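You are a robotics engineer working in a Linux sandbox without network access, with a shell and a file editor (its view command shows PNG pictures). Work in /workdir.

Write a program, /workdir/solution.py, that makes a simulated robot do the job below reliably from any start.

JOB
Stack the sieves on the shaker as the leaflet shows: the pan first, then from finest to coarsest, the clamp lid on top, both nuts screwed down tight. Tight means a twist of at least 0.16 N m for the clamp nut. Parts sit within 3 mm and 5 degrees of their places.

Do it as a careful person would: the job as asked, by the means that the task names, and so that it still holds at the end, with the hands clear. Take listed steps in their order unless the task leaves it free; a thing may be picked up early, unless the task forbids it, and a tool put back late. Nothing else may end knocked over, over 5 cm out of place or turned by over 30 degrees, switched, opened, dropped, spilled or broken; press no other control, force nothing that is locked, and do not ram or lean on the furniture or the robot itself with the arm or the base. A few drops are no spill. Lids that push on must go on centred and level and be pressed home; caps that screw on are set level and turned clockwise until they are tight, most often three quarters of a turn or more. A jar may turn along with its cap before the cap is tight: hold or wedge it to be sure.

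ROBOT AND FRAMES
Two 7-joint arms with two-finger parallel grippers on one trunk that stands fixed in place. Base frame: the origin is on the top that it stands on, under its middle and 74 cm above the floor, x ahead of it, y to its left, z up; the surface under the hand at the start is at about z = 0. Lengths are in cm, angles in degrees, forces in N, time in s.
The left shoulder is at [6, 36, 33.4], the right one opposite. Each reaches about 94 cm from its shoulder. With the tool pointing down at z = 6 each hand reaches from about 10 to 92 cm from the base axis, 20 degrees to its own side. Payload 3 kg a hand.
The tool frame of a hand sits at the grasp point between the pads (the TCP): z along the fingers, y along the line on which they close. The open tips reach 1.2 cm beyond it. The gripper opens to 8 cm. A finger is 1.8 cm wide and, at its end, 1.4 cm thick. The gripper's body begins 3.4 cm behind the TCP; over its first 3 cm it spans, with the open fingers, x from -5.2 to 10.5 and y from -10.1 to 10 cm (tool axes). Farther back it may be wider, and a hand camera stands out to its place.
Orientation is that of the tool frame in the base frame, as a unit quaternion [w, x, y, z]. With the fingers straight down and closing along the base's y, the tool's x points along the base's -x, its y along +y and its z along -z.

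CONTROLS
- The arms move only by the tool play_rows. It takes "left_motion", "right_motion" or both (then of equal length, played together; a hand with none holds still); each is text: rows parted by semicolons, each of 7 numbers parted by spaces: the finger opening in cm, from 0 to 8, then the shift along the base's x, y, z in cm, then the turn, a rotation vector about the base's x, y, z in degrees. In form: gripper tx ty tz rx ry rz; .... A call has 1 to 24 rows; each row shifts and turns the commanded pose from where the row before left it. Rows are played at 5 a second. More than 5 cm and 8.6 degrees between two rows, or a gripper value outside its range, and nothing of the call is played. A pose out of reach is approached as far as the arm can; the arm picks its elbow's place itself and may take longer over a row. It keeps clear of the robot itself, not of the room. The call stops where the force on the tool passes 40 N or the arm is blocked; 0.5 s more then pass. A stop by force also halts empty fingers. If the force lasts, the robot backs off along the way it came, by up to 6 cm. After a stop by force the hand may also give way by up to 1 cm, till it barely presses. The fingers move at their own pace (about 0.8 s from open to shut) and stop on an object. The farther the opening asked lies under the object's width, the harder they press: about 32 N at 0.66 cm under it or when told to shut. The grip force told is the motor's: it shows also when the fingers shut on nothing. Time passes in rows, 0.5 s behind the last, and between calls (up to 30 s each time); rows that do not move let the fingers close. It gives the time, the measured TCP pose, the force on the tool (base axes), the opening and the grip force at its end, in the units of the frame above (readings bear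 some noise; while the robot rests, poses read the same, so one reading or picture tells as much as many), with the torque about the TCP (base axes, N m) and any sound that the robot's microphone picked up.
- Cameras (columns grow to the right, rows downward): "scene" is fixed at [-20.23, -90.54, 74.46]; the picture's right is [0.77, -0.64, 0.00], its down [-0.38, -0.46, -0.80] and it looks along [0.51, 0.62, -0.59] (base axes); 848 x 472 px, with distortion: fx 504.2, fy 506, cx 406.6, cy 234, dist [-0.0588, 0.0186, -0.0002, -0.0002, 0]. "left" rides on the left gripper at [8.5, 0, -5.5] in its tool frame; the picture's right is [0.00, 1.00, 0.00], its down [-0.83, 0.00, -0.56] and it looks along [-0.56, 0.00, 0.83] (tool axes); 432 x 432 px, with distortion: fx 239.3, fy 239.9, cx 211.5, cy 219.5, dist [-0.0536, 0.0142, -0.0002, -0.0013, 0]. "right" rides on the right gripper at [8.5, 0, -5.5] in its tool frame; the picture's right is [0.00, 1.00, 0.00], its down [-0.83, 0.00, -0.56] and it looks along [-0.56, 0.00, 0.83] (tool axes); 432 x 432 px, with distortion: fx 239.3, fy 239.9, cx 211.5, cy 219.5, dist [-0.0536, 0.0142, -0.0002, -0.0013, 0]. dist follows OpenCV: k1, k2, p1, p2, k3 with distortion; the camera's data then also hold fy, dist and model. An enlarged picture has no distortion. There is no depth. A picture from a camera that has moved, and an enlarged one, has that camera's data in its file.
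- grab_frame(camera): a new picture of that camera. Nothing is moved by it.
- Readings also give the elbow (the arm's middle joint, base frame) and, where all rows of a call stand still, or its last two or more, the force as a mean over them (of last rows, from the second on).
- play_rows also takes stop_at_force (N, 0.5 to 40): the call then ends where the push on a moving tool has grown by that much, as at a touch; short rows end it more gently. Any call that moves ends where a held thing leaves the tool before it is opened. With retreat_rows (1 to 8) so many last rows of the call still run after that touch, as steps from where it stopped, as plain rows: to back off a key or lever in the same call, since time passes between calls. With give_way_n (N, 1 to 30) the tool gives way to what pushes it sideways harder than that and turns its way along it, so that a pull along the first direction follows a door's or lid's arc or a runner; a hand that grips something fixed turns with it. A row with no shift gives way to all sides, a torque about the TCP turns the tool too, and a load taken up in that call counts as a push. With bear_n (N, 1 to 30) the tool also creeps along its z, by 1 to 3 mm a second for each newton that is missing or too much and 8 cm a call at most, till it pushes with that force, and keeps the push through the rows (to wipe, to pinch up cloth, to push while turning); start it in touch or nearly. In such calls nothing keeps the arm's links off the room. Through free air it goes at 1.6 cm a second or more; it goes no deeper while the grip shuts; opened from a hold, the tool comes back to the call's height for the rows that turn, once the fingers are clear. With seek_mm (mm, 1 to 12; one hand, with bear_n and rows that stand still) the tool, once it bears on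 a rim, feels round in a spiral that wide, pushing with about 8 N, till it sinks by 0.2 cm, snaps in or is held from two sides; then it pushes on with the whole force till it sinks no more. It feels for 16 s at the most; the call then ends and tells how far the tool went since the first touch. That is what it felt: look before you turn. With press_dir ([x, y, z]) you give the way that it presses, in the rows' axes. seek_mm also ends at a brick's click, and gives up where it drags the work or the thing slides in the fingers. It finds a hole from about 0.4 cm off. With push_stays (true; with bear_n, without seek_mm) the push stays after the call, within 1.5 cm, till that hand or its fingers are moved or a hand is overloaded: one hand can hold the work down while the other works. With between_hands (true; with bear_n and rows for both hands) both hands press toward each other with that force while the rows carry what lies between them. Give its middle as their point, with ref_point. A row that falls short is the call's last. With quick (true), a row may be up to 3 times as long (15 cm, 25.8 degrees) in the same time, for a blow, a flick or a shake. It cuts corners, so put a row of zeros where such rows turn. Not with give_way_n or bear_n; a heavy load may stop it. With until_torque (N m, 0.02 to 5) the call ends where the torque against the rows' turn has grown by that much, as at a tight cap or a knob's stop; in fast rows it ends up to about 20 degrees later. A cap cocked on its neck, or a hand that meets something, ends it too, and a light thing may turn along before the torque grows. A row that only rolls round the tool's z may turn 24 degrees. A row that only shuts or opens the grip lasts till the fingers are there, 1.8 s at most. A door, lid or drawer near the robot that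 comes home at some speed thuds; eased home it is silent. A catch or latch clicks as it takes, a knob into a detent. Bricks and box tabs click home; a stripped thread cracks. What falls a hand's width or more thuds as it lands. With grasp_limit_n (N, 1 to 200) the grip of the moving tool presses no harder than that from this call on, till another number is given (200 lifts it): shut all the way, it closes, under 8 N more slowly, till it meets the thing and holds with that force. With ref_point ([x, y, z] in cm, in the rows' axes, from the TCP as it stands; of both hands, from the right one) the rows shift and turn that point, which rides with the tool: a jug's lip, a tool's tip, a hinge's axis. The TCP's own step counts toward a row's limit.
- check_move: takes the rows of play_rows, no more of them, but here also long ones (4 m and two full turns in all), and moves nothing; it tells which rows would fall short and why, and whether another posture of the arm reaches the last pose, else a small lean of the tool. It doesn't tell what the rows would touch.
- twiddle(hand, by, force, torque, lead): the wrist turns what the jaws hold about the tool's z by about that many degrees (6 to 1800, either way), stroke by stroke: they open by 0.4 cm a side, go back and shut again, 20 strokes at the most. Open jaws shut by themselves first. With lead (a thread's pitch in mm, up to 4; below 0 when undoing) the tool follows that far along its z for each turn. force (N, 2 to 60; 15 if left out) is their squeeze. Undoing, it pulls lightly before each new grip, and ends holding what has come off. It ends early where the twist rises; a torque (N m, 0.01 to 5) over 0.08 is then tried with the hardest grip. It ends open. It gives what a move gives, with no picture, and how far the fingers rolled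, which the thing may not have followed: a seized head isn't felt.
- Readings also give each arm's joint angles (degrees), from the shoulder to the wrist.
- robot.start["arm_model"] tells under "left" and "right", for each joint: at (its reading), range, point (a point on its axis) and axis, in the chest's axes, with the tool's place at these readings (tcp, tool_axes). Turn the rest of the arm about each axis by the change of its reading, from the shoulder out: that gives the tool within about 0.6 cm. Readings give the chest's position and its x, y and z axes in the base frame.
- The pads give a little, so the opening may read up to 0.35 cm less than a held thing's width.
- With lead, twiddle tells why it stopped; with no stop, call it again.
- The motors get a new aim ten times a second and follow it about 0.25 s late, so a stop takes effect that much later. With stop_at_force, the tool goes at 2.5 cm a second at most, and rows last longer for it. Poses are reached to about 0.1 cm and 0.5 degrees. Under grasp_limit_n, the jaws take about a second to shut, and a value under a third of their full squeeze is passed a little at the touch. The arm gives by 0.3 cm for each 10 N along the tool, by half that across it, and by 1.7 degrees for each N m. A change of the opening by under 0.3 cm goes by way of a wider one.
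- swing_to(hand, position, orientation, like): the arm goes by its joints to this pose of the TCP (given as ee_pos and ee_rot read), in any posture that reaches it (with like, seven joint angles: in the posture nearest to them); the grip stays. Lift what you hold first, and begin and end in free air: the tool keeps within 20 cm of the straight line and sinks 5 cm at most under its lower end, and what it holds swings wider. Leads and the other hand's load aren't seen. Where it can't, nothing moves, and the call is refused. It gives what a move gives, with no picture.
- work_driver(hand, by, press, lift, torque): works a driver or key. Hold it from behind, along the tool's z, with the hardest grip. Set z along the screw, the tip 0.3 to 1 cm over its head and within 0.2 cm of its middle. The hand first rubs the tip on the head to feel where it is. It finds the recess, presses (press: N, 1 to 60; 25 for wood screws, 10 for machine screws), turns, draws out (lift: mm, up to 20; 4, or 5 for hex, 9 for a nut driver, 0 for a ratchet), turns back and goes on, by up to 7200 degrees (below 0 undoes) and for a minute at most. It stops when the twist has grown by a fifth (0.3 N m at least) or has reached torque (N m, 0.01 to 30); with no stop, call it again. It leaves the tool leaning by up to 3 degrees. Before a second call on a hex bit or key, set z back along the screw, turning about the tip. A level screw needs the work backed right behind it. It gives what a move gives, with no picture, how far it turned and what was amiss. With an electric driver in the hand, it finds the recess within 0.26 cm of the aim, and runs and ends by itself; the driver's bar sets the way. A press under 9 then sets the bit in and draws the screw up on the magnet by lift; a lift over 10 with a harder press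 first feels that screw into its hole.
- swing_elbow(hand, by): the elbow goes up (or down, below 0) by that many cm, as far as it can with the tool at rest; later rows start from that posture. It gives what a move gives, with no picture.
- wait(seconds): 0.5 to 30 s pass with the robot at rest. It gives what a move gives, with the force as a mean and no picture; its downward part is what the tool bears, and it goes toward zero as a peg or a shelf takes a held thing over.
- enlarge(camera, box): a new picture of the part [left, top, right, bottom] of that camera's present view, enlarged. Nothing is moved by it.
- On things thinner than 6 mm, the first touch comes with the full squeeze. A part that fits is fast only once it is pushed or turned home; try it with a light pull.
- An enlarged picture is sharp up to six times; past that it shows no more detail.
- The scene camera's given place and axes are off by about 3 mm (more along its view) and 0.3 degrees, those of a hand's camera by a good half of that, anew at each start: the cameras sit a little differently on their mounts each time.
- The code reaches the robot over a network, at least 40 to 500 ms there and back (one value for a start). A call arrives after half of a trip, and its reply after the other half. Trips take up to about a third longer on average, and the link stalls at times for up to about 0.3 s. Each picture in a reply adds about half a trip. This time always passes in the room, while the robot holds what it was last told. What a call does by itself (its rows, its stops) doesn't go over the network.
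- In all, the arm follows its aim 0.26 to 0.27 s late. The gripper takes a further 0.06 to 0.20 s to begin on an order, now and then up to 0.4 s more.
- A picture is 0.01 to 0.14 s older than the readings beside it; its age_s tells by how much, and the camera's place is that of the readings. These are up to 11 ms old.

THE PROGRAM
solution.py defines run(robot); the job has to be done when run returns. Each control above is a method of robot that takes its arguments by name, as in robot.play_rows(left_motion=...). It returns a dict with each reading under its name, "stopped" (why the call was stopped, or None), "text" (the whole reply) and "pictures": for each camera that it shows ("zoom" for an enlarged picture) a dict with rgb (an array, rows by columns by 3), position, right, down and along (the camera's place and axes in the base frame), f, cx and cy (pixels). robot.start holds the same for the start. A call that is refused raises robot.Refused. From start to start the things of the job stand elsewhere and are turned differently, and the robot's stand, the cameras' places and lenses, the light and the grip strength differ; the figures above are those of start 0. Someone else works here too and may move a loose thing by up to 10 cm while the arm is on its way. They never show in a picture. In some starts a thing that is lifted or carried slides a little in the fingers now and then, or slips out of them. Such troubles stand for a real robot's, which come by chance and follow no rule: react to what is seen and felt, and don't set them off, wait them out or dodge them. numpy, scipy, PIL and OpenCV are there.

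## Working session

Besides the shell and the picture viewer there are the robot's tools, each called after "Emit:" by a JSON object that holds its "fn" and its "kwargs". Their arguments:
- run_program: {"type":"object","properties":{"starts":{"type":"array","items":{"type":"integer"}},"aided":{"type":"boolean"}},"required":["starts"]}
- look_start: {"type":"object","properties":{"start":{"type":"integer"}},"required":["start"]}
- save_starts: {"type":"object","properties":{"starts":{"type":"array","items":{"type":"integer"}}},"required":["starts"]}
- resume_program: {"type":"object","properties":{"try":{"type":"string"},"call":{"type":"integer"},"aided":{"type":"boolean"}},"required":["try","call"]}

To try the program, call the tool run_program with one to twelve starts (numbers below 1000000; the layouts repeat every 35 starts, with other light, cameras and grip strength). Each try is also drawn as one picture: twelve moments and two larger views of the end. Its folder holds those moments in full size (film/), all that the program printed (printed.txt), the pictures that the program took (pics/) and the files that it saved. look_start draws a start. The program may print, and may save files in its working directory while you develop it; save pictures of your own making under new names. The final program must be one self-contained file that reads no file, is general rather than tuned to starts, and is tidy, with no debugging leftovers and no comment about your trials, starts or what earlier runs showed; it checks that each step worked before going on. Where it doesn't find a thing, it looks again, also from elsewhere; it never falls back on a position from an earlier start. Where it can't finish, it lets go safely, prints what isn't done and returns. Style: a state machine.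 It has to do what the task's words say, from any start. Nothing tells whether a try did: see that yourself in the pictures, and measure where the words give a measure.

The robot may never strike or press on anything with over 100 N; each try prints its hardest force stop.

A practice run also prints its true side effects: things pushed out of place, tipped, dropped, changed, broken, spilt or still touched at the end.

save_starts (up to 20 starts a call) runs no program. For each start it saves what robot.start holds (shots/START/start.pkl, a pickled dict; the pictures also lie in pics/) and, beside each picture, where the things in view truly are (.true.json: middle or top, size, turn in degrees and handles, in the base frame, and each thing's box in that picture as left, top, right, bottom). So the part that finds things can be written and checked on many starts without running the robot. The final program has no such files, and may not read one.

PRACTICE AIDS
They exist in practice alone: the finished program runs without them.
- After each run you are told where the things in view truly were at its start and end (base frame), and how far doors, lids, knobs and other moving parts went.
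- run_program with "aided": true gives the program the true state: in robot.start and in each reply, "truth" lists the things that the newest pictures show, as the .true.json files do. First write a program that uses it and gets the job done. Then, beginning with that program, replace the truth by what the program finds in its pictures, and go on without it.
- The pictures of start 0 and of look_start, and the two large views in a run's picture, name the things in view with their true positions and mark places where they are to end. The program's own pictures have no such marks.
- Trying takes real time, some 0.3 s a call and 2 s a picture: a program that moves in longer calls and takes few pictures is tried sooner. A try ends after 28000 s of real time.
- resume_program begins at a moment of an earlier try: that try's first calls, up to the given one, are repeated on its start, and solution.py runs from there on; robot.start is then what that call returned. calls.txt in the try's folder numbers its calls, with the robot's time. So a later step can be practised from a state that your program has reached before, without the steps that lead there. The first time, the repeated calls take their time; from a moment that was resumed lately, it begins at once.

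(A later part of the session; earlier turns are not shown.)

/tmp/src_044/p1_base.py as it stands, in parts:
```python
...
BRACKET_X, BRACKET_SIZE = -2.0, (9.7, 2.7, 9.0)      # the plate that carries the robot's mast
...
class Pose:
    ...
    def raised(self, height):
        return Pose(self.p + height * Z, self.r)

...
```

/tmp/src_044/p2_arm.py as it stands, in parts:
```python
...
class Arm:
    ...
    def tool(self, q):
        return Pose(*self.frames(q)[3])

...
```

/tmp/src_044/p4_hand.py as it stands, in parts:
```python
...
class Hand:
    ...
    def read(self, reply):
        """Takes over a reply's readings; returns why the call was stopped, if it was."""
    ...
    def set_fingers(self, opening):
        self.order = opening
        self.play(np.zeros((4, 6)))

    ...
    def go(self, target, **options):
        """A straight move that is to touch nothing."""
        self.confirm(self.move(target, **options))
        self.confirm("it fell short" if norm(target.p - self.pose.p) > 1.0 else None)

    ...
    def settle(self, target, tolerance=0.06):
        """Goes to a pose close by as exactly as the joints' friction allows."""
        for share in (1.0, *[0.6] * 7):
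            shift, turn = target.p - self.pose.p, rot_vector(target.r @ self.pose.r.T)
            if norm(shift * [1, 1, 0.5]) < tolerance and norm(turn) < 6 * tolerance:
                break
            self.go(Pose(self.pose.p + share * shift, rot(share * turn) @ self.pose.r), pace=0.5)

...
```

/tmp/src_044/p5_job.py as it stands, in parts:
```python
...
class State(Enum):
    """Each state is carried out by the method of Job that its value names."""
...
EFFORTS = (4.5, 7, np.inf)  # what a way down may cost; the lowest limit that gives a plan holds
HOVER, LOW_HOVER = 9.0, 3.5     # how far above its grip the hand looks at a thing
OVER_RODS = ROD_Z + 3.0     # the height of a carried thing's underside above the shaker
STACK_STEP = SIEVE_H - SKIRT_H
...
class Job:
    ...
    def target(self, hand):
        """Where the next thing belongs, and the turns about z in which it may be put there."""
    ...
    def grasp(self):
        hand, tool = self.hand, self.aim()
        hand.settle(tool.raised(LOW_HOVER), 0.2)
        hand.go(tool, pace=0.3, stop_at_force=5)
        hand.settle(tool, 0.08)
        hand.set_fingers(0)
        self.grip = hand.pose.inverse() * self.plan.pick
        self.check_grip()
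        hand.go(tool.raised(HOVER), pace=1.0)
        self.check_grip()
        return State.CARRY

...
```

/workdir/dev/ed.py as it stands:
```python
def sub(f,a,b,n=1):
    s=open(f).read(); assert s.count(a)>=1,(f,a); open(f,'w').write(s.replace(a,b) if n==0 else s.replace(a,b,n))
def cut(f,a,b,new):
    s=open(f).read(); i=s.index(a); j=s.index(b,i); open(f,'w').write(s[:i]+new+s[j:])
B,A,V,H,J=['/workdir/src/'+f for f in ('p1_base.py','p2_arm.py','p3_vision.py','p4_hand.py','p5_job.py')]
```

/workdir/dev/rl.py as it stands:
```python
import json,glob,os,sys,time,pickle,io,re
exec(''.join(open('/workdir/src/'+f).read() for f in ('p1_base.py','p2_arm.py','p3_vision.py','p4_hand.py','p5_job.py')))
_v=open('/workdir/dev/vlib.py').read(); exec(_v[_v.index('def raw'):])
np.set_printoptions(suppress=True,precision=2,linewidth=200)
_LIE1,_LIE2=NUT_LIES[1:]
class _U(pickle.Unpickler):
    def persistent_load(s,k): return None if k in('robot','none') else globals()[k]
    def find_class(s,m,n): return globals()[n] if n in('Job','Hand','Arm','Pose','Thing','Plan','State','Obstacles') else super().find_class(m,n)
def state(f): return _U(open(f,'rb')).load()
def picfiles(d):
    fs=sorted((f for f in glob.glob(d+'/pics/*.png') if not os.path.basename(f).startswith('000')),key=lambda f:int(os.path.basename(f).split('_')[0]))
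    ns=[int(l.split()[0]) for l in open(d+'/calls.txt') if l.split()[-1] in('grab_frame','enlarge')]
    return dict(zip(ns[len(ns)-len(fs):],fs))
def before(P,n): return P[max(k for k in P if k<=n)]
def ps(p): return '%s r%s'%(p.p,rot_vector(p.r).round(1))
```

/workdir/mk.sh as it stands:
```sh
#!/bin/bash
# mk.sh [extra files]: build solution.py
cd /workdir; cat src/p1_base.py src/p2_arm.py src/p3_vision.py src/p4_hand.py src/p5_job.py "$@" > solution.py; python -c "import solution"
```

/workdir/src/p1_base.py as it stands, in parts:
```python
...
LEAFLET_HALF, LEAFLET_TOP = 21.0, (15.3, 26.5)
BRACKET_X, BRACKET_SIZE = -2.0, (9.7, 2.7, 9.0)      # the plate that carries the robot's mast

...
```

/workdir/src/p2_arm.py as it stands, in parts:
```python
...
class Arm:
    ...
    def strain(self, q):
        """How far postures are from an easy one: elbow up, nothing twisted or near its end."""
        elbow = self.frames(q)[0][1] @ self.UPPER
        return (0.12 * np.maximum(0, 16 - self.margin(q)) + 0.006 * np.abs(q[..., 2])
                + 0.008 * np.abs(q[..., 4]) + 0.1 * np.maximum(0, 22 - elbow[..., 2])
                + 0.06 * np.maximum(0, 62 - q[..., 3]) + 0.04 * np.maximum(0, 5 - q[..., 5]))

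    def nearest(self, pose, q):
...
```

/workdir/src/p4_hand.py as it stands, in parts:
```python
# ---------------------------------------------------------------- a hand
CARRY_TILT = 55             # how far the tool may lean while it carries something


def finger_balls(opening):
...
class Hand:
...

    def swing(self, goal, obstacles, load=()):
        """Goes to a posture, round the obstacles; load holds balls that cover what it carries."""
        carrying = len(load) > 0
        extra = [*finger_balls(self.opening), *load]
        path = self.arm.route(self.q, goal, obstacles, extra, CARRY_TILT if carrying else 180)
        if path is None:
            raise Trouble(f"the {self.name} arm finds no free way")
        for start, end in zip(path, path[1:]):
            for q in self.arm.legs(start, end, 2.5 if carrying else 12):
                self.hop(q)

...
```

View /workdir/v.png

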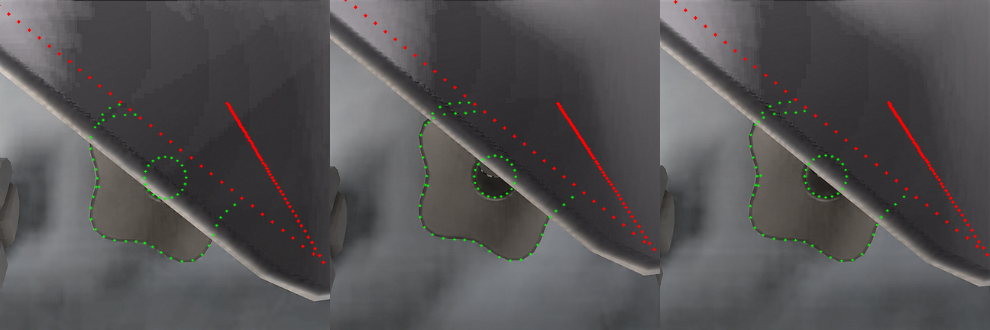

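```bash
cd /workdir && cat src/p3_vision.py
```

```text
# ---------------------------------------------------------------- edge models of the things
def loop(radius, z, count=48, centre=(0.0, 0.0), lobe=0.0):
    """Points and tangents of a level circle, or with lobe of a five-pointed star."""
    a = np.linspace(0, 2 * np.pi, count, endpoint=False)
    r = radius + lobe * np.cos(5 * a)
    points = np.stack([centre[0] + r * np.cos(a), centre[1] + r * np.sin(a), z + 0 * a], 1)
    return np.hstack([points, unit(np.roll(points, -1, 0) - np.roll(points, 1, 0))])


def line(a, b, count):
    return np.hstack([np.linspace(a, b, count), np.tile(unit(np.subtract(b, a)), (count, 1))])


def rectangle(half, z, corner, count):
    x, y = half
    return np.vstack([edge for s in (1, -1) for edge in (
        line((s * x, corner - y, z), (s * x, y - corner, z), count),
        line((corner - x, s * y, z), (x - corner, s * y, z), count))])


def within(value, low, high):
    return (value > low + 0.04) & (value < high - 0.04)


@dataclass
class Shape:
    edges: np.ndarray       # rows of a point and the edge's direction there
    solid: object           # tells which points (x, y, z) lie inside the thing
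    posts: list             # upright cylinders (x, y, radius, bottom, top), seen by their sides
    size: float             # the radius of a ball round it
    middle: float           # the height of that ball's centre
    lie: Pose = None        # how it lies, if it has fallen over

    def seen(self, pose, picture):
        """The edges that the picture can show, as points and directions in the base frame."""
        pose = pose * self.lie if self.lie else pose
        eye = pose.inverse()(picture.camera.p)
        edges = [self.edges]
        for x, y, radius, bottom, top in self.posts:
            towards = complex(eye[0] - x, eye[1] - y)
            for side in (1, -1) if abs(towards) > 2 * radius else ():
                angle = np.angle(towards) + side * np.arccos(radius / abs(towards))
                at = (x + radius * np.cos(angle), y + radius * np.sin(angle))
                edges.append(line((*at, bottom), (*at, top), 2 + int(top - bottom)))
        points, tangents = np.hsplit(np.vstack(edges), 2)
        rays = points + np.arange(0.1, 9, 0.14)[:, None, None] * unit(eye - points)
        keep = ~self.solid(*np.moveaxis(rays, -1, 0)).any(0) & picture.shows(pose(points))
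        return pose(points[keep]), tangents[keep] @ pose.r.T


def sieve_solid(x, y, z):
    r = np.hypot(x, y)
    return (within(r, SIEVE_INNER_R, SIEVE_R) & within(z, SKIRT_H, SIEVE_H)
            | (r < SKIRT_R) & within(z, 0, SKIRT_H))


def lid_solid(x, y, z):
    return ((np.hypot(x, y) < SIEVE_R - 0.04) & within(z, SKIRT_H, LID_DISC_Z)
            | (abs(x) < ROD_Y - 1) & (abs(y) < BAR_HALF - 0.04) & within(z, LID_DISC_Z, BAR_Z)
            | (abs(x) < KNOB_HALF[0]) & (abs(y) < KNOB_HALF[1]) & within(z, BAR_Z, KNOB_Z - 0.2))


def nut_solid(x, y, z):
    r = NUT_R + NUT_LOBE * np.cos(5 * np.arctan2(y, x))
    return (np.hypot(x, y) < r - 0.06) & within(z, NUT_COLLAR_H, NUT_H)


def collared_nut_solid(x, y, z):
    return nut_solid(x, y, z) | (np.hypot(x, y) < NUT_COLLAR_R - 0.04) & within(z, 0, NUT_H)


def shaker_solid(x, y, z):
    return ((abs(x) < DECK_HALF[0] - 0.2) & (abs(y) < DECK_HALF[1] - 0.2) & (z < DECK_Z - 0.04)
            | within(np.hypot(x, y), *RING_R) & (z < RING_Z - 0.04))


def bar_end(side):
    arc = loop(BAR_HALF, BAR_Z, 20, (side * ROD_Y, 0))
    return np.vstack([arc[side * arc[:, 0] > ROD_Y], loop(HOLE_R, BAR_Z, 16, (side * ROD_Y, 0)),
                      line((-ROD_Y, side * BAR_HALF, BAR_Z), (ROD_Y, side * BAR_HALF, BAR_Z), 24)])


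RIMS = [loop(SIEVE_R, SIEVE_H), loop(SIEVE_INNER_R, SIEVE_H)]
PAN = Shape(np.vstack(RIMS + [loop(SIEVE_R, SKIRT_H)]), sieve_solid,
            [(0, 0, SIEVE_R, SKIRT_H + 0.3, SIEVE_H - 0.3)], 6.2, 2.3)
SIEVE = Shape(np.vstack([PAN.edges] + [loop(SIEVE_R, z) for z in BAND_Z]), sieve_solid,
              PAN.posts, 6.2, 2.3)
LID = Shape(np.vstack([loop(SIEVE_R, LID_DISC_Z), bar_end(1), bar_end(-1)]), lid_solid, [], 10.8, 2)
NUT = Shape(np.vstack([loop(NUT_R, z, 50, lobe=NUT_LOBE) for z in (NUT_COLLAR_H, NUT_H)]
                      + [loop(NUT_BORE_R, NUT_H, 20)]), nut_solid, [], 2.5, 1.2)
NUT_ON_SIDE = Shape(np.vstack([NUT.edges, loop(NUT_COLLAR_R, 0, 36), loop(NUT_BORE_R, 0, 20)]),
                    collared_nut_solid, [], 2.8, NUT_SIDE_R,
                    Pose(np.array([1.25, 0, NUT_SIDE_R]), rot_y(-90)))
NUT_ON_HEAD = replace(NUT_ON_SIDE, middle=1.0, lie=Pose(NUT_H * Z, rot_y(180)))
SHAKER = Shape(np.vstack([loop(r, RING_Z) for r in RING_R] + [rectangle(DECK_HALF, DECK_Z, 0.6, 16)]
                         + [loop(TIP_R, ROD_Z, 10, (0, y)) for y in (ROD_Y, -ROD_Y)]),
               shaker_solid, [(0, y, ROD_R, 8.0, ROD_Z - 0.5) for y in (ROD_Y, -ROD_Y)], 13.5, 5)


# ---------------------------------------------------------------- pictures
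CAMERA = Pose(np.array([8.5, 0, -5.5]), rot_y(-34.27) @ rot_z(90))    # in the tool's frame
SIGHT = CAMERA.r @ unit(np.array([0, -0.15, 1]))    # a line of sight well clear of the fingers


def edge_field(image):
    """Per pixel, the edge's direction as a doubled angle; its size is near 1 on clear edges."""
    smooth = cv2.GaussianBlur(image, (0, 0), 0.6)
    g = cv2.Scharr(smooth, -1, 1, 0, scale=1 / 32) + 1j * cv2.Scharr(smooth, -1, 0, 1, scale=1 / 32)
    power = (abs(g) ** 2).sum(-1)
    return ((g * g).sum(-1) / (power + 8 * np.median(power) + 0.002)).astype(np.complex64)


def blur(values, sigma):
    return (cv2.GaussianBlur(values.real.copy(), (0, 0), sigma)
            + 1j * cv2.GaussianBlur(values.imag.copy(), (0, 0), sigma))


def sample(image, pixels):
    return cv2.remap(image, pixels.astype(np.float32), None, cv2.INTER_LINEAR)


class Picture:
    """A hand camera's picture, freed of distortion, with the gripper masked out."""

    def __init__(self, data, mount, opening):
        self.f, self.centre = data["f"], np.array([data["cx"], data["cy"]])
        self.image = np.sqrt(data["rgb"].astype(np.float32) + 4)
        if "dist" in data:
            lens, ideal = (np.array([[self.f, 0, data["cx"]], [0, fy, data["cy"]], [0, 0, 1]])
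                           for fy in (data["fy"], self.f))
            self.image = cv2.undistort(self.image, lens, np.array(data["dist"]), None, ideal)
        axes = np.transpose([data["right"], data["down"], data["along"]])
        self.given = Pose(np.array(data["position"], float), Rotation.from_matrix(axes).as_matrix())
        self.camera = self.given.nudged(mount)
        self.tool = self.given * CAMERA.inverse()
        self.free = np.pad(np.ones(np.subtract(self.image.shape[:2], 4), np.uint8), 2)
        blocks = [[(x, y, z) for x in (-3, 2.5) for y in (-10, 10) for z in (-3.3, -4)]]
        for side in (1, -1):
            blocks.append([(x, side * (opening / 2 + y), z) for x in (-1.1, 1.1) for y, z in
                           ((-0.1, 1.4), (1.5, 1.4), (-0.1, -1.2), (0.5, -3.4), (3.3, -3.4))])
        for block in blocks:
            outline = cv2.convexHull(self.project(self.tool(block)).astype(np.int32))
            cv2.fillConvexPoly(self.free, outline, 0)
        self.fields = {}

    def project(self, points):
        v = self.camera.inverse()(points)
        return self.centre + self.f * v[..., :2] / np.maximum(v[..., 2:], 0.5)

    def lookup(self, values, pixels):
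        u, v = np.moveaxis(np.rint(pixels).astype(int), -1, 0)
        return values[v.clip(0, values.shape[0] - 1), u.clip(0, values.shape[1] - 1)]

    def shows(self, points):
        """Which points are in the picture and hidden neither by the gripper nor by the bracket."""
        ray = (points - self.camera.p)[..., None, :] + 1e-9
        ends = (np.outer([-1, 1], BRACKET_SIZE) + [BRACKET_X, 0, 0] - self.camera.p) / ray
        behind = ends.min(-2).max(-1).clip(min=0) < ends.max(-2).min(-1).clip(max=1)
        return (self.lookup(self.free, self.project(points)) > 0) & ~behind

    def scale(self, points):
        """Pixels to a cm at these points."""
        return self.f / np.maximum(self.camera.inverse()(points)[..., 2], 0.5)

    def field(self, sigma):
        level = max(0, round(2 * np.log2(sigma / 0.5)))
        if level not in self.fields:
            self.fields[level] = blur(edge_field(self.image) * self.free, 0.5 * 2 ** (level / 2))
        return self.fields[level]

    def normals(self, points, tangents):
        """Where edges lie in the picture, and their normals there."""
        pixels = self.project(points)
        along = unit(self.project(points + 0.02 * tangents) - pixels)
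        return pixels, along[..., ::-1] * [1, -1]

    def agreement(self, points, tangents, sigma=0.5):
        """How well edges (..., n, 3) lie on the picture's edges: about 1 if they all do."""
        pixels, normals = self.normals(points, tangents)
        expected = (normals[..., 0] - 1j * normals[..., 1]) ** 2
        return (self.lookup(self.field(sigma), pixels) * expected).real.mean(-1)

    def edge_offsets(self, pixels, normals, reach):
        """For each pixel, how far along its normal the likeliest edge lies, and how clear it is."""
        steps = np.arange(-np.ceil(2 * reach) - 2, np.ceil(2 * reach) + 2.1) / 2
        spots = pixels[:, None] + steps[:, None] * normals[:, None]
        aside = normals[:, None, ::-1] * [1, -1]
        profile = np.mean([sample(self.image, spots + s * aside) for s in (-1, 0, 1)], 0)
        slope = norm(profile[:, 2:] - profile[:, :-2])
        left, here, right = slope[:, :-2], slope[:, 1:-1], slope[:, 2:]
        clear = here / (here + 0.25) * (here >= left) * (here > right)
        best = np.arange(len(pixels)), np.argmax(clear * np.exp(-(steps[2:-2] / reach) ** 2), 1)
        fraction = (right - left)[best] / np.maximum(2 * (2 * here - left - right)[best], 1e-6)
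        return steps[2:-2][best[1]] + fraction.clip(-0.5, 0.5) / 2, clear[best]

    def plan(self, xs, ys, z):
        """The picture laid on a level plane (rows along x), and where that plane is in view."""
        points = np.stack(np.broadcast_arrays(xs[:, None], ys, z), -1)
        return sample(self.image, self.project(points)), self.shows(points)


# ---------------------------------------------------------------- fitting the models
UPRIGHT = (2.0, 2.0, 0.15, 0.3, 0.3, 20.0)      # how far a fit may shift and turn a standing thing


def score(shape, pose, picture):
    points, tangents = shape.seen(pose, picture)
    if len(points) < 20:
        return 0.0
    return picture.agreement(points, tangents, 0.015 * picture.scale(pose.p))


def search(shape, pose, picture, spread, pivot=None):
    """The pose near the given one that agrees best with the picture, by ever finer sampling.

    The spread tells how far to look in each of the six ways, along the axes of the pivot."""
    random = np.random.default_rng(0)
    pivot = pivot or pose
    held = pivot.inverse() * pose
    for shrink in (1, 0.5, 0.22, 0.1):
        points, tangents = shape.seen(pivot * held, picture)
        if len(points) < 20:
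            break
        steps = random.uniform(-shrink, shrink, (1500 if shrink == 1 else 500, 6)) * spread
        steps[0] = 0
        axes = np.swapaxes(pivot.r @ rot(steps[:, 3:]), 1, 2)
        moved = pivot.inverse()(points) @ axes + pivot(steps[:, None, :3])
        sigma = 0.16 * shrink * max(spread[:3]) * np.median(picture.scale(points))
        best = picture.agreement(moved, tangents @ pivot.r @ axes, sigma).argmax()
        pivot = pivot.nudged(steps[best])
    return pivot * held


def edge_equations(shape, pose, picture, reach, pivot):
    """Edge offsets in units of their noise, their weights, and their slopes for a step."""
    points, tangents = shape.seen(pose, picture)
    if len(points) < 8:
        return np.zeros(0), np.zeros(0), np.zeros((0, 6))
    pixels, normals = picture.normals(points, tangents)
    scale = picture.scale(points)
    offsets, clear = picture.edge_offsets(pixels, normals, max(1.5, reach * np.median(scale)))
    depthwise = -((pixels - picture.centre) * normals).sum(1, keepdims=True) / picture.f
    pull = scale[:, None] * np.hstack([normals, depthwise]) @ picture.camera.r.T
    slopes = np.hstack([pull @ pivot.r, np.radians(np.cross(points - pivot.p, pull) @ pivot.r)])
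    noise = np.hypot(0.4, 0.012 * scale)
    return offsets / noise, clear ** 2, slopes / noise[:, None]


def refine(shape, pose, pictures, spread, pivot=None):
    """Robust least-squares fit of a nearly right pose to the edges in the pictures."""
    pivot = pivot or pose
    held, total, prior = pivot.inverse() * pose, np.zeros(6), np.diag(1 / np.square(spread))
    for reach in (0.2, 0.12, 0.07, 0.05):
        offsets, weights, slopes = map(np.concatenate, zip(*(
            edge_equations(shape, pivot * held, picture, reach, pivot) for picture in pictures)))
        step = np.zeros(6)
        for soft in np.array([100, 40, 20, 20]) * reach:
            weighted = slopes.T * weights / (2 + 2 * ((offsets - slopes @ step) / soft) ** 2) ** 2
            step = np.linalg.solve(weighted @ slopes + prior, weighted @ offsets - prior @ total)
        pivot, total = pivot.nudged(step), total + step
    return pivot * held


def fit(shape, guess, picture, spread, prior, pivot=None):
    """The pose near the guess and its score.  To replace the guess, a pose has to score better,
    and clearly so if it comes from a search."""
    poses = [guess] + [refine(shape, pose, [picture], prior, pivot)
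                       for pose in (guess, search(shape, guess, picture, spread, pivot))]
    scores = np.array([score(shape, pose, picture) for pose in poses])
    best = np.argmax(scores - [0, 0.02, 0.12])
    return poses[best], scores[best]


def at_height(picture, point, z):
    """Where the line of sight through the point meets the level z."""
    ray = point - picture.camera.p
    return picture.camera.p + ray * (z - picture.camera.p[2]) / ray[2]


def locate(shape, guess, picture, reach, turn):
    """The pose of a thing that stands on the table near the guess, and its score."""
    pose, quality = fit(shape, guess, picture, (reach, reach, 0, 0, 0, turn), UPRIGHT)
    x, y, _ = at_height(picture, pose([0, 0, shape.middle]), shape.middle)
    return Pose.upright(x, y, 0, pose.yaw), quality


def calibrate(views, guess):
    """The camera's offset on its mount and the shaker's pose that best explain the views, each
    of them a camera's given pose and the shaker's pose as seen from there."""
    marks = np.array([[0, y, z] for y in (ROD_Y, -ROD_Y) for z in (RING_Z, ROD_Z)]
                     + [[x, 0, RING_Z] for x in (6, -6)])
    guess = Pose.upright(*guess.p[:2], 0, guess.yaw)

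    def errors(v):
        shaker = guess.nudged(v[6:])
        return np.concatenate([((given.nudged(v[:6]) * seen)(marks) - shaker(marks)).ravel() / 0.04
                               for given, seen in views] + [v[:6] / 0.2, v[8:11] / 0.15])

    best = least_squares(errors, np.zeros(12), loss="soft_l1")
    return best.x[:6], guess.nudged(best.x[6:]), 0.04 * np.sqrt(np.mean(best.fun ** 2))


# ---------------------------------------------------------------- finding the things
PLAN_STEP = 0.15
PLAN_X, PLAN_Y = np.arange(0, 78, PLAN_STEP), np.arange(-80, 85, PLAN_STEP)


def round_spots(picture, radius, z, least):
    """Centres of level circles of about this radius at this height, the clearest first."""
    image, visible = picture.plan(PLAN_X, PLAN_Y, z)
    rows, columns = (slice(i.min(), i.max() + 1) for i in np.nonzero(visible))
    edges = edge_field(image[rows, columns]) * visible[rows, columns]
    span = np.arange(-round(radius / PLAN_STEP) - 4, round(radius / PLAN_STEP) + 5) * PLAN_STEP
    spoke = span + 1j * span[:, None]
    ring = np.exp(-((abs(spoke) - radius) / 0.25) ** 2)
    ring = ring / ring.sum() * np.exp(2j * np.angle(spoke))
    match = sum(cv2.filter2D(part(edges).copy(), -1, part(ring).astype(np.float32),
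                             borderType=cv2.BORDER_CONSTANT) for part in (np.real, np.imag))
    i, j = np.nonzero((match >= cv2.dilate(match, np.ones((21, 21)))) & (match > least))
    order = np.argsort(-match[i, j])[:12]
    return np.stack([PLAN_X[rows][i], PLAN_Y[columns][j], z + 0 * i], 1)[order]


def mesh_pitch(picture, pose):
    """The distance between the wires of a sieve's mesh; 0 for the pan's plain floor."""
    span = np.arange(-128, 128) / 32
    image, visible = picture.plan(pose.p[0] + span, pose.p[1] + span, pose.p[2] + SKIRT_H)
    floor = np.stack(np.broadcast_arrays(span[:, None], span, SKIRT_H), -1)
    eye = picture.camera.p - pose.p
    at_rim = floor + (eye - floor) * (SIEVE_H - SKIRT_H) / (eye[2] - SKIRT_H)
    room = np.minimum(4.0 - norm(floor[..., :2]), SIEVE_INNER_R - 0.2 - norm(at_rim[..., :2]))
    window = (room / 1.5).clip(0, 1) * cv2.blur(visible.astype(np.float32), (15, 15)) ** 4
    grey = image.mean(-1)
    ripple = np.fft.fft2((grey / cv2.GaussianBlur(grey, (0, 0), 14) - 1) * window) / window.sum()
    power = cv2.dilate(abs(np.fft.fftshift(ripple))[1:, 1:], np.ones((3, 3)))
    grid = np.minimum(power, np.rot90(power))       # wires run both ways; moire and rods do not
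    waves = np.hypot(*np.ogrid[-127:128, -127:128]) / 8
    grid[(waves < 0.6) | (waves > 9)] = 0
    if grid.max() < 0.008:
        return 0.0
    first = waves[grid > 0.3 * grid.max()].min()
    ring = (waves < first + 0.3) & (grid > 0.3 * grid.max())
    return 1 / waves[ring].mean()


def find_leaflet(pictures):
    """The leaflet's pose: the middle of its bright front edge, with x pointing away."""
    total, count = 0.0, 0.0
    for picture in pictures:
        image, visible = picture.plan(PLAN_X[::2], PLAN_Y[::2], 0.0)
        red = np.log(image[..., 0] + 1)
        visible = visible & np.roll(visible, 2, 0) & np.roll(visible, -2, 0)
        total += ((np.roll(red, -2, 0) - np.roll(red, 2, 0)) / 0.25).clip(-1, 1) * visible
        count += visible
    rise = (total / np.maximum(count, 1)).astype(np.float32)
    best, found = 0.5, None
    for yaw in np.arange(-24, 24.1, 1.0):
        strip = np.zeros((61, 151), np.float32)
        ends = (rot_z(yaw)[1::-1, 1] * LEAFLET_HALF / (2 * PLAN_STEP) * [[1], [-1]] + [75, 30])
        cv2.line(strip, *np.rint(ends).astype(int).tolist(), 1)
        match = cv2.filter2D(rise, -1, strip / strip.sum(), borderType=cv2.BORDER_CONSTANT)
        match[PLAN_X[::2] < 25] = 0
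        i, j = np.unravel_index(match.argmax(), match.shape)
        if match[i, j] > best:
            best, found = match[i, j], Pose.upright(PLAN_X[2 * i], PLAN_Y[2 * j], 0, yaw)
    return found
```

```bash
cd /workdir && python - <<'E'
exec(open('dev/ed.py').read())
sub(B,"BRACKET_X, BRACKET_SIZE = -2.0, (9.7, 2.7, 9.0) ","BRACKET_X, BRACKET_SIZE = -2.0, (9.7, 3.1, 9.1) ")
sub(J,"""        hand.settle(tool.raised(LOW_HOVER), 0.2)
        hand.go(tool, pace=0.3, stop_at_force=5)
        hand.settle(tool, 0.08)
        hand.set_fingers(0)""","""        hand.reach_down(tool)
        hand.set_fingers(0)""")
sub(J,"""        hand.settle(tool.raised(LOW_HOVER), 0.2)
        hand.go(tool, pace=0.3, stop_at_force=5)
        hand.settle(tool, 0.08)
        return State.SCREW""","""        hand.reach_down(tool)
        return State.SCREW""")
sub(H,"""    def swing(self, goal""","""    def reach_down(self, target):
        \"\"\"Comes straight down round a thing, gently and without overshooting.\"\"\"
        self.settle(target.raised(LOW_HOVER), 0.2)
        self.go(target.raised(0.3), pace=0.3, stop_at_force=5)
        self.settle(target, 0.08)

    def swing(self, goal""")
sub(J,"HOVER, LOW_HOVER = 9.0, 3.5     # how far above its grip the hand looks at a thing\n","")
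sub(H,"CARRY_TILT = 55             # how far the tool may lean while it carries something\n","CARRY_TILT = 55             # how far the tool may lean while it carries something\nHOVER, LOW_HOVER = 9.0, 3.5     # how far above its grip the hand looks at a thing\n")
sub(A if False else B,"xxxx","") if False else None
import re
for f in (A,B):
    s=open(f).read()
    a="+ 0.06 * np.maximum(0, 62 - q[..., 3]) + 0.04 * np.maximum(0, 5 - q[..., 5]))"
    if a in s:
        sub(f,a,"+ 0.06 * np.maximum(0, 62 - q[..., 3]) + 0.04 * np.maximum(0, 5 - q[..., 5])\n                + 0.03 * np.maximum(0, np.abs(q[..., 4]) - 100))")
E
./mk.sh dev/debug.py && rm -f log.txt; ls -t dev | head; ls -t /tmp/*.py | head -5; cat dev/plan3.py | head -70
```

```text
plan3.py
debug.py
near.py
seats.py
plan.py
rl.py
ed.py
mesh.py
t14.py
t13.py
/tmp/v.py
/tmp/nf.py
/tmp/d13.py
/tmp/own.py
/tmp/e.py
exec(open('/workdir/dev/plan.py').read().split("if __name__")[0])
for k in map(int,sys.argv[1:]) if len(sys.argv)>1 else range(35):
    job=make(k); out=[]
    while job.loose:
        order=[SIEVES,LIDS,NUTS]
        th=min(job.loose,key=lambda t:(order.index(t.kind),t.pitch))
        job.placed=[th]*level(job,th); job.plan=None
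        try:
            job.choose(); p=job.plan; job.hand=p.hand; c=p.grip.tilt; h=p.hand
            c1=job.best_way_down(h,[p.pick*p.grip.inverse()],HOVER,np.inf)[1]
            c2=job.best_way_down(h,[p.place*p.grip.inverse()],OVER_RODS-p.place.p[2] if p.final else HOVER,np.inf)[1]
            out.append('%s%s%s%s:%.0f+%.0f'%(h.name[0],'%d'%round(c) if c>1 else '','' if p.final else '>(%d,%d)'%tuple(p.place.p[:2]),'*' if abs(p.pick_q[4])>110 else '',c1,c2))
            if not p.final:
                th.pose=p.place; job.choose(); p=job.plan; out[-1]+='/'+p.hand.name[0]+('' if p.final else 'AGAIN')
        except Trouble as e: out.append('FAIL(%d,%d)'%tuple(th.pose.p[:2]))
        job.loose.remove(th); job.placed=job.placed+[th]
    print(k,' '.join(out),flush=True)
```

```bash
cd /workdir && cat /tmp/nf.py; (OMP_NUM_THREADS=1 python dev/plan3.py $(seq 0 17) > /tmp/p_a.txt 2>&1 &) ; OMP_NUM_THREADS=1 timeout 560 python dev/plan3.py $(seq 18 34) > /tmp/p_b.txt 2>&1; sleep 20; cat /tmp/p_a.txt /tmp/p_b.txt | cut -c1-170
```

```text
exec(open('dev/rl.py').read())
job,_,_=state(sorted(glob.glob('runs/042_start37/st_*choose*'))[0])
pairs=[]
for f in glob.glob('runs/04[12]*/log.txt')+glob.glob('runs/029*/log.txt'):
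    last={}; top={}
    for l in open(f):
        m=re.match(r'\s+#(\d+) \d+s (\w+) (\w) .*p(\[[-\d., ]+\]) F.* q(\[[-\d, ]+\]) ?(.*)',l)
        if m:
            h=m.group(3); last[h]=np.array(eval(m.group(5)),float)
            if m.group(2)=='swing_to': top[h]=last[h]
            cur=h
        if l.startswith(('RELEASE',)) and top.get(cur) is not None: pairs.append((cur,top[cur],last[cur],'place'))
        if 'fit feel_grip' in l and st=='GRASP' and first: pairs.append((cur,top[cur],last[cur],'pick')); first=False
        if re.match('[A-Z_]+ begins',l): st=l.split()[0]; first=True
print(len(pairs))
def nearest(arm,pose,q,w,ws):
    options=arm.postures(pose)
    if not len(options): return None
    change=np.abs(options-q); change[:,0]=change[:,2]=np.abs((options-q)[:,[0,2]].sum(1))
    best=np.argmin(0.02*norm(change)+w*norm(options-q)+ws*arm.strain(options))
    return options[best]
for w,ws in ((0.003,1),(0.003,0.3),(0.003,0),(0.02,1),(0.02,0.3),(0.02,0),(0.1,0),(0.1,1)):
    E=[]
    for h,a,b,kind in pairs:
        arm=job.hands['left' if h=='l' else 'right'].arm; P=arm.tool(b); rise=arm.tool(a).p[2]-P.p[2]
        if not 4<rise<30 or norm(rot_vector(arm.tool(a).r@P.r.T))>15: continue
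        q=a
        for hh in np.linspace(rise,0,2+int(rise/6))[1:]:
            q=nearest(arm,P.raised(hh),q,w,ws) if q is not None else None
        if q is None: E.append(50); continue
        f=lambda q:(lambda F:np.array([F[1][0]+F[1][1]@[0,8.5*arm.side,0],F[1][0]+F[1][1]@[0,0,-25]]))(arm.frames(q))
        E.append(norm(f(q)-f(b))[0])
    E=np.array(E); print(w,ws,len(E),np.percentile(E,[50,80,90,95,99]).round(1),(E>3).sum())
0 l:3+1 r:0+2 r:1+1 r22:3+2 l:0+1 r:1+1 r:1+3
1 r:1+1 l35>(52,44):3+0/l l:0+1 r22:3+3 l:1+1 l:3+1 l22>(44,-8):2+2/r r:1+2
2 l:0+1 l45>(52,44):4+2/l r:0+1 r22:2+3 l22:3+2 l:1+1 r:4+1 r35>(48,-16):3+2/r
3 r:1+1 l35>(20,-4):3+0/l r:0+1 l35>(20,-8):6+1/l l22:0+2 l:1+1 r:1+1 r:1+2
4 r:1+1 l22:3+3 r:0+1 r:4+1 l:0+1 l:1+1 r:1+1 l:2+1
5 l:2+2 r:0+1 l22:2+3 l:0+1 r:1+1 l:2+1
6 l22:1+3 l:1+3 l22:3+3 l22:1+2 l:0+3 r:4+3 r20>(52,-24):4+2/r
7 l:0+1 l:3+1 r:0+1 r:2+2 r22:3+2 l:0+1 r:1+1 r22>(48,-16):2+1/r
8 r:0+4 r:0+2 r22:4+3 r:0+1 r22:3+2 l:0+1 r:1+1 r:2+3
9 r:1+1 l:2+2 l:0+1 r:1+1 l:1+1 l:0+1 r:1+1 r:3+2
10 r:1+1 r22:2+3 r:0+1 l22:4+2 l:0+1 l:0+1 r:3+1 l:3+1
11 l:0+2 l35>(24,-16):3+1/l r:0+1 r22:2+3 l:2+1 l:3+1 l22>(20,-16):2+3/l r22>(44,-8):5+3/r
12 l35>(32,32):4+1/l r:0+1 r22:2+3 r35>(36,-40):3+0/r l:0+1 l:3+1 r:1+1
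13 r:1+1 l22:3+4 r:0+1 l22:3+2 l22:2+2 l:0+1 r:1+1 r:3+2
14 r22:1+3 l:0+2 l:0+1 l:0+1 l:0+1 l35>(48,-4):3+3/r r:2+2
15 r:0+1 l35>(52,-24):4+3/r r:0+1 r22:4+3 l:0+1 l:0+1 l:3+2 r:3+1
16 r:2+1 l22:3+4 l:0+1 r:1+1 l22:2+2 l:2+1 l:1+3 r:1+2
17 l:0+1 l:2+1 l:1+1 r22:1+3 r22:1+2 l:0+1 r:2+1 r:1+1
18 l22:0+3 r:1+1 r22:3+3 l:1+2 l22:1+2 r:1+3 r:1+1
19 r:0+1 l:3+2 l:0+1 r:1+1 r:0+1 l:0+1 r:1+1 r:1+2
20 l:1+1 r:0+1 r:1+2 l:0+1 l:0+1 l35>(48,20):4+2/l r:1+1
21 r:1+1 l22:4+4 l:0+1 l22:3+2 l:0+1 r:3+1 r:3+2
22 l:0+1 l:1+1 r:0+1 r:0+2 l:2+1 r:2+1 r:3+1
23 l22:0+3 l22:1+3 l22:2+3 l:0+2 l22:0+2 r:2+3 r:1+1
24 l:1+1 l35>(20,-12):3+1/l r:0+1 r:1+1 l:2+1 l:1+1 r:1+1 l:3+1
25 l22:1+4 l35>(52,-36):3+4/r l:1+1 l35>(32,32):3+1/r l:3+1 l:1+1 r22>(52,-32):4+2/r l35>(20,-16):8+5/l
26 l:0+1 l22:3+4 r:0+1 r:2+1 l22:1+2 l:1+1 r35>(36,-44):2+2/r r:4+1
27 l:0+1 l:4+1 r:0+1 r:1+1 l:3+1 r22:3+2 r22>(40,-44):2+1/r r:1+1
28 l:0+3 l35>(24,-12):4+1/l l:0+1 l22:4+2 r22:4+2 l:1+1 l:3+4 l22>(36,-12):5+2/r
29 r:0+1 l35>(52,-36):3+4/r l:0+1 l35>(36,-8):4+1/l l:0+1 l:2+1 r:4+1 l:3+1
30 l:0+1 l22:3+4 r:0+1 r:1+1 l22:2+2 l:0+1 r22>(48,-16):4+1/r r:1+1
31 r:0+1 r:0+1 l35>(44,40):5+0/l l:2+1 l:2+1 r20>(36,-8):4+2/r r:4+2
32 r:0+1 l:1+2 l:0+1 l45>(36,40):3+1/l l:0+1 l:0+1 r22>(52,-20):2+1/r r:1+2
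33 r:0+1 l:1+2 l:0+1 l22:2+2 l:2+1 l:1+1 r:1+1 r:2+2
34 l:0+1 l:2+1 r:0+1 r:1+1 r22:3+2 l:0+1 r:3+1 r:2+1
```

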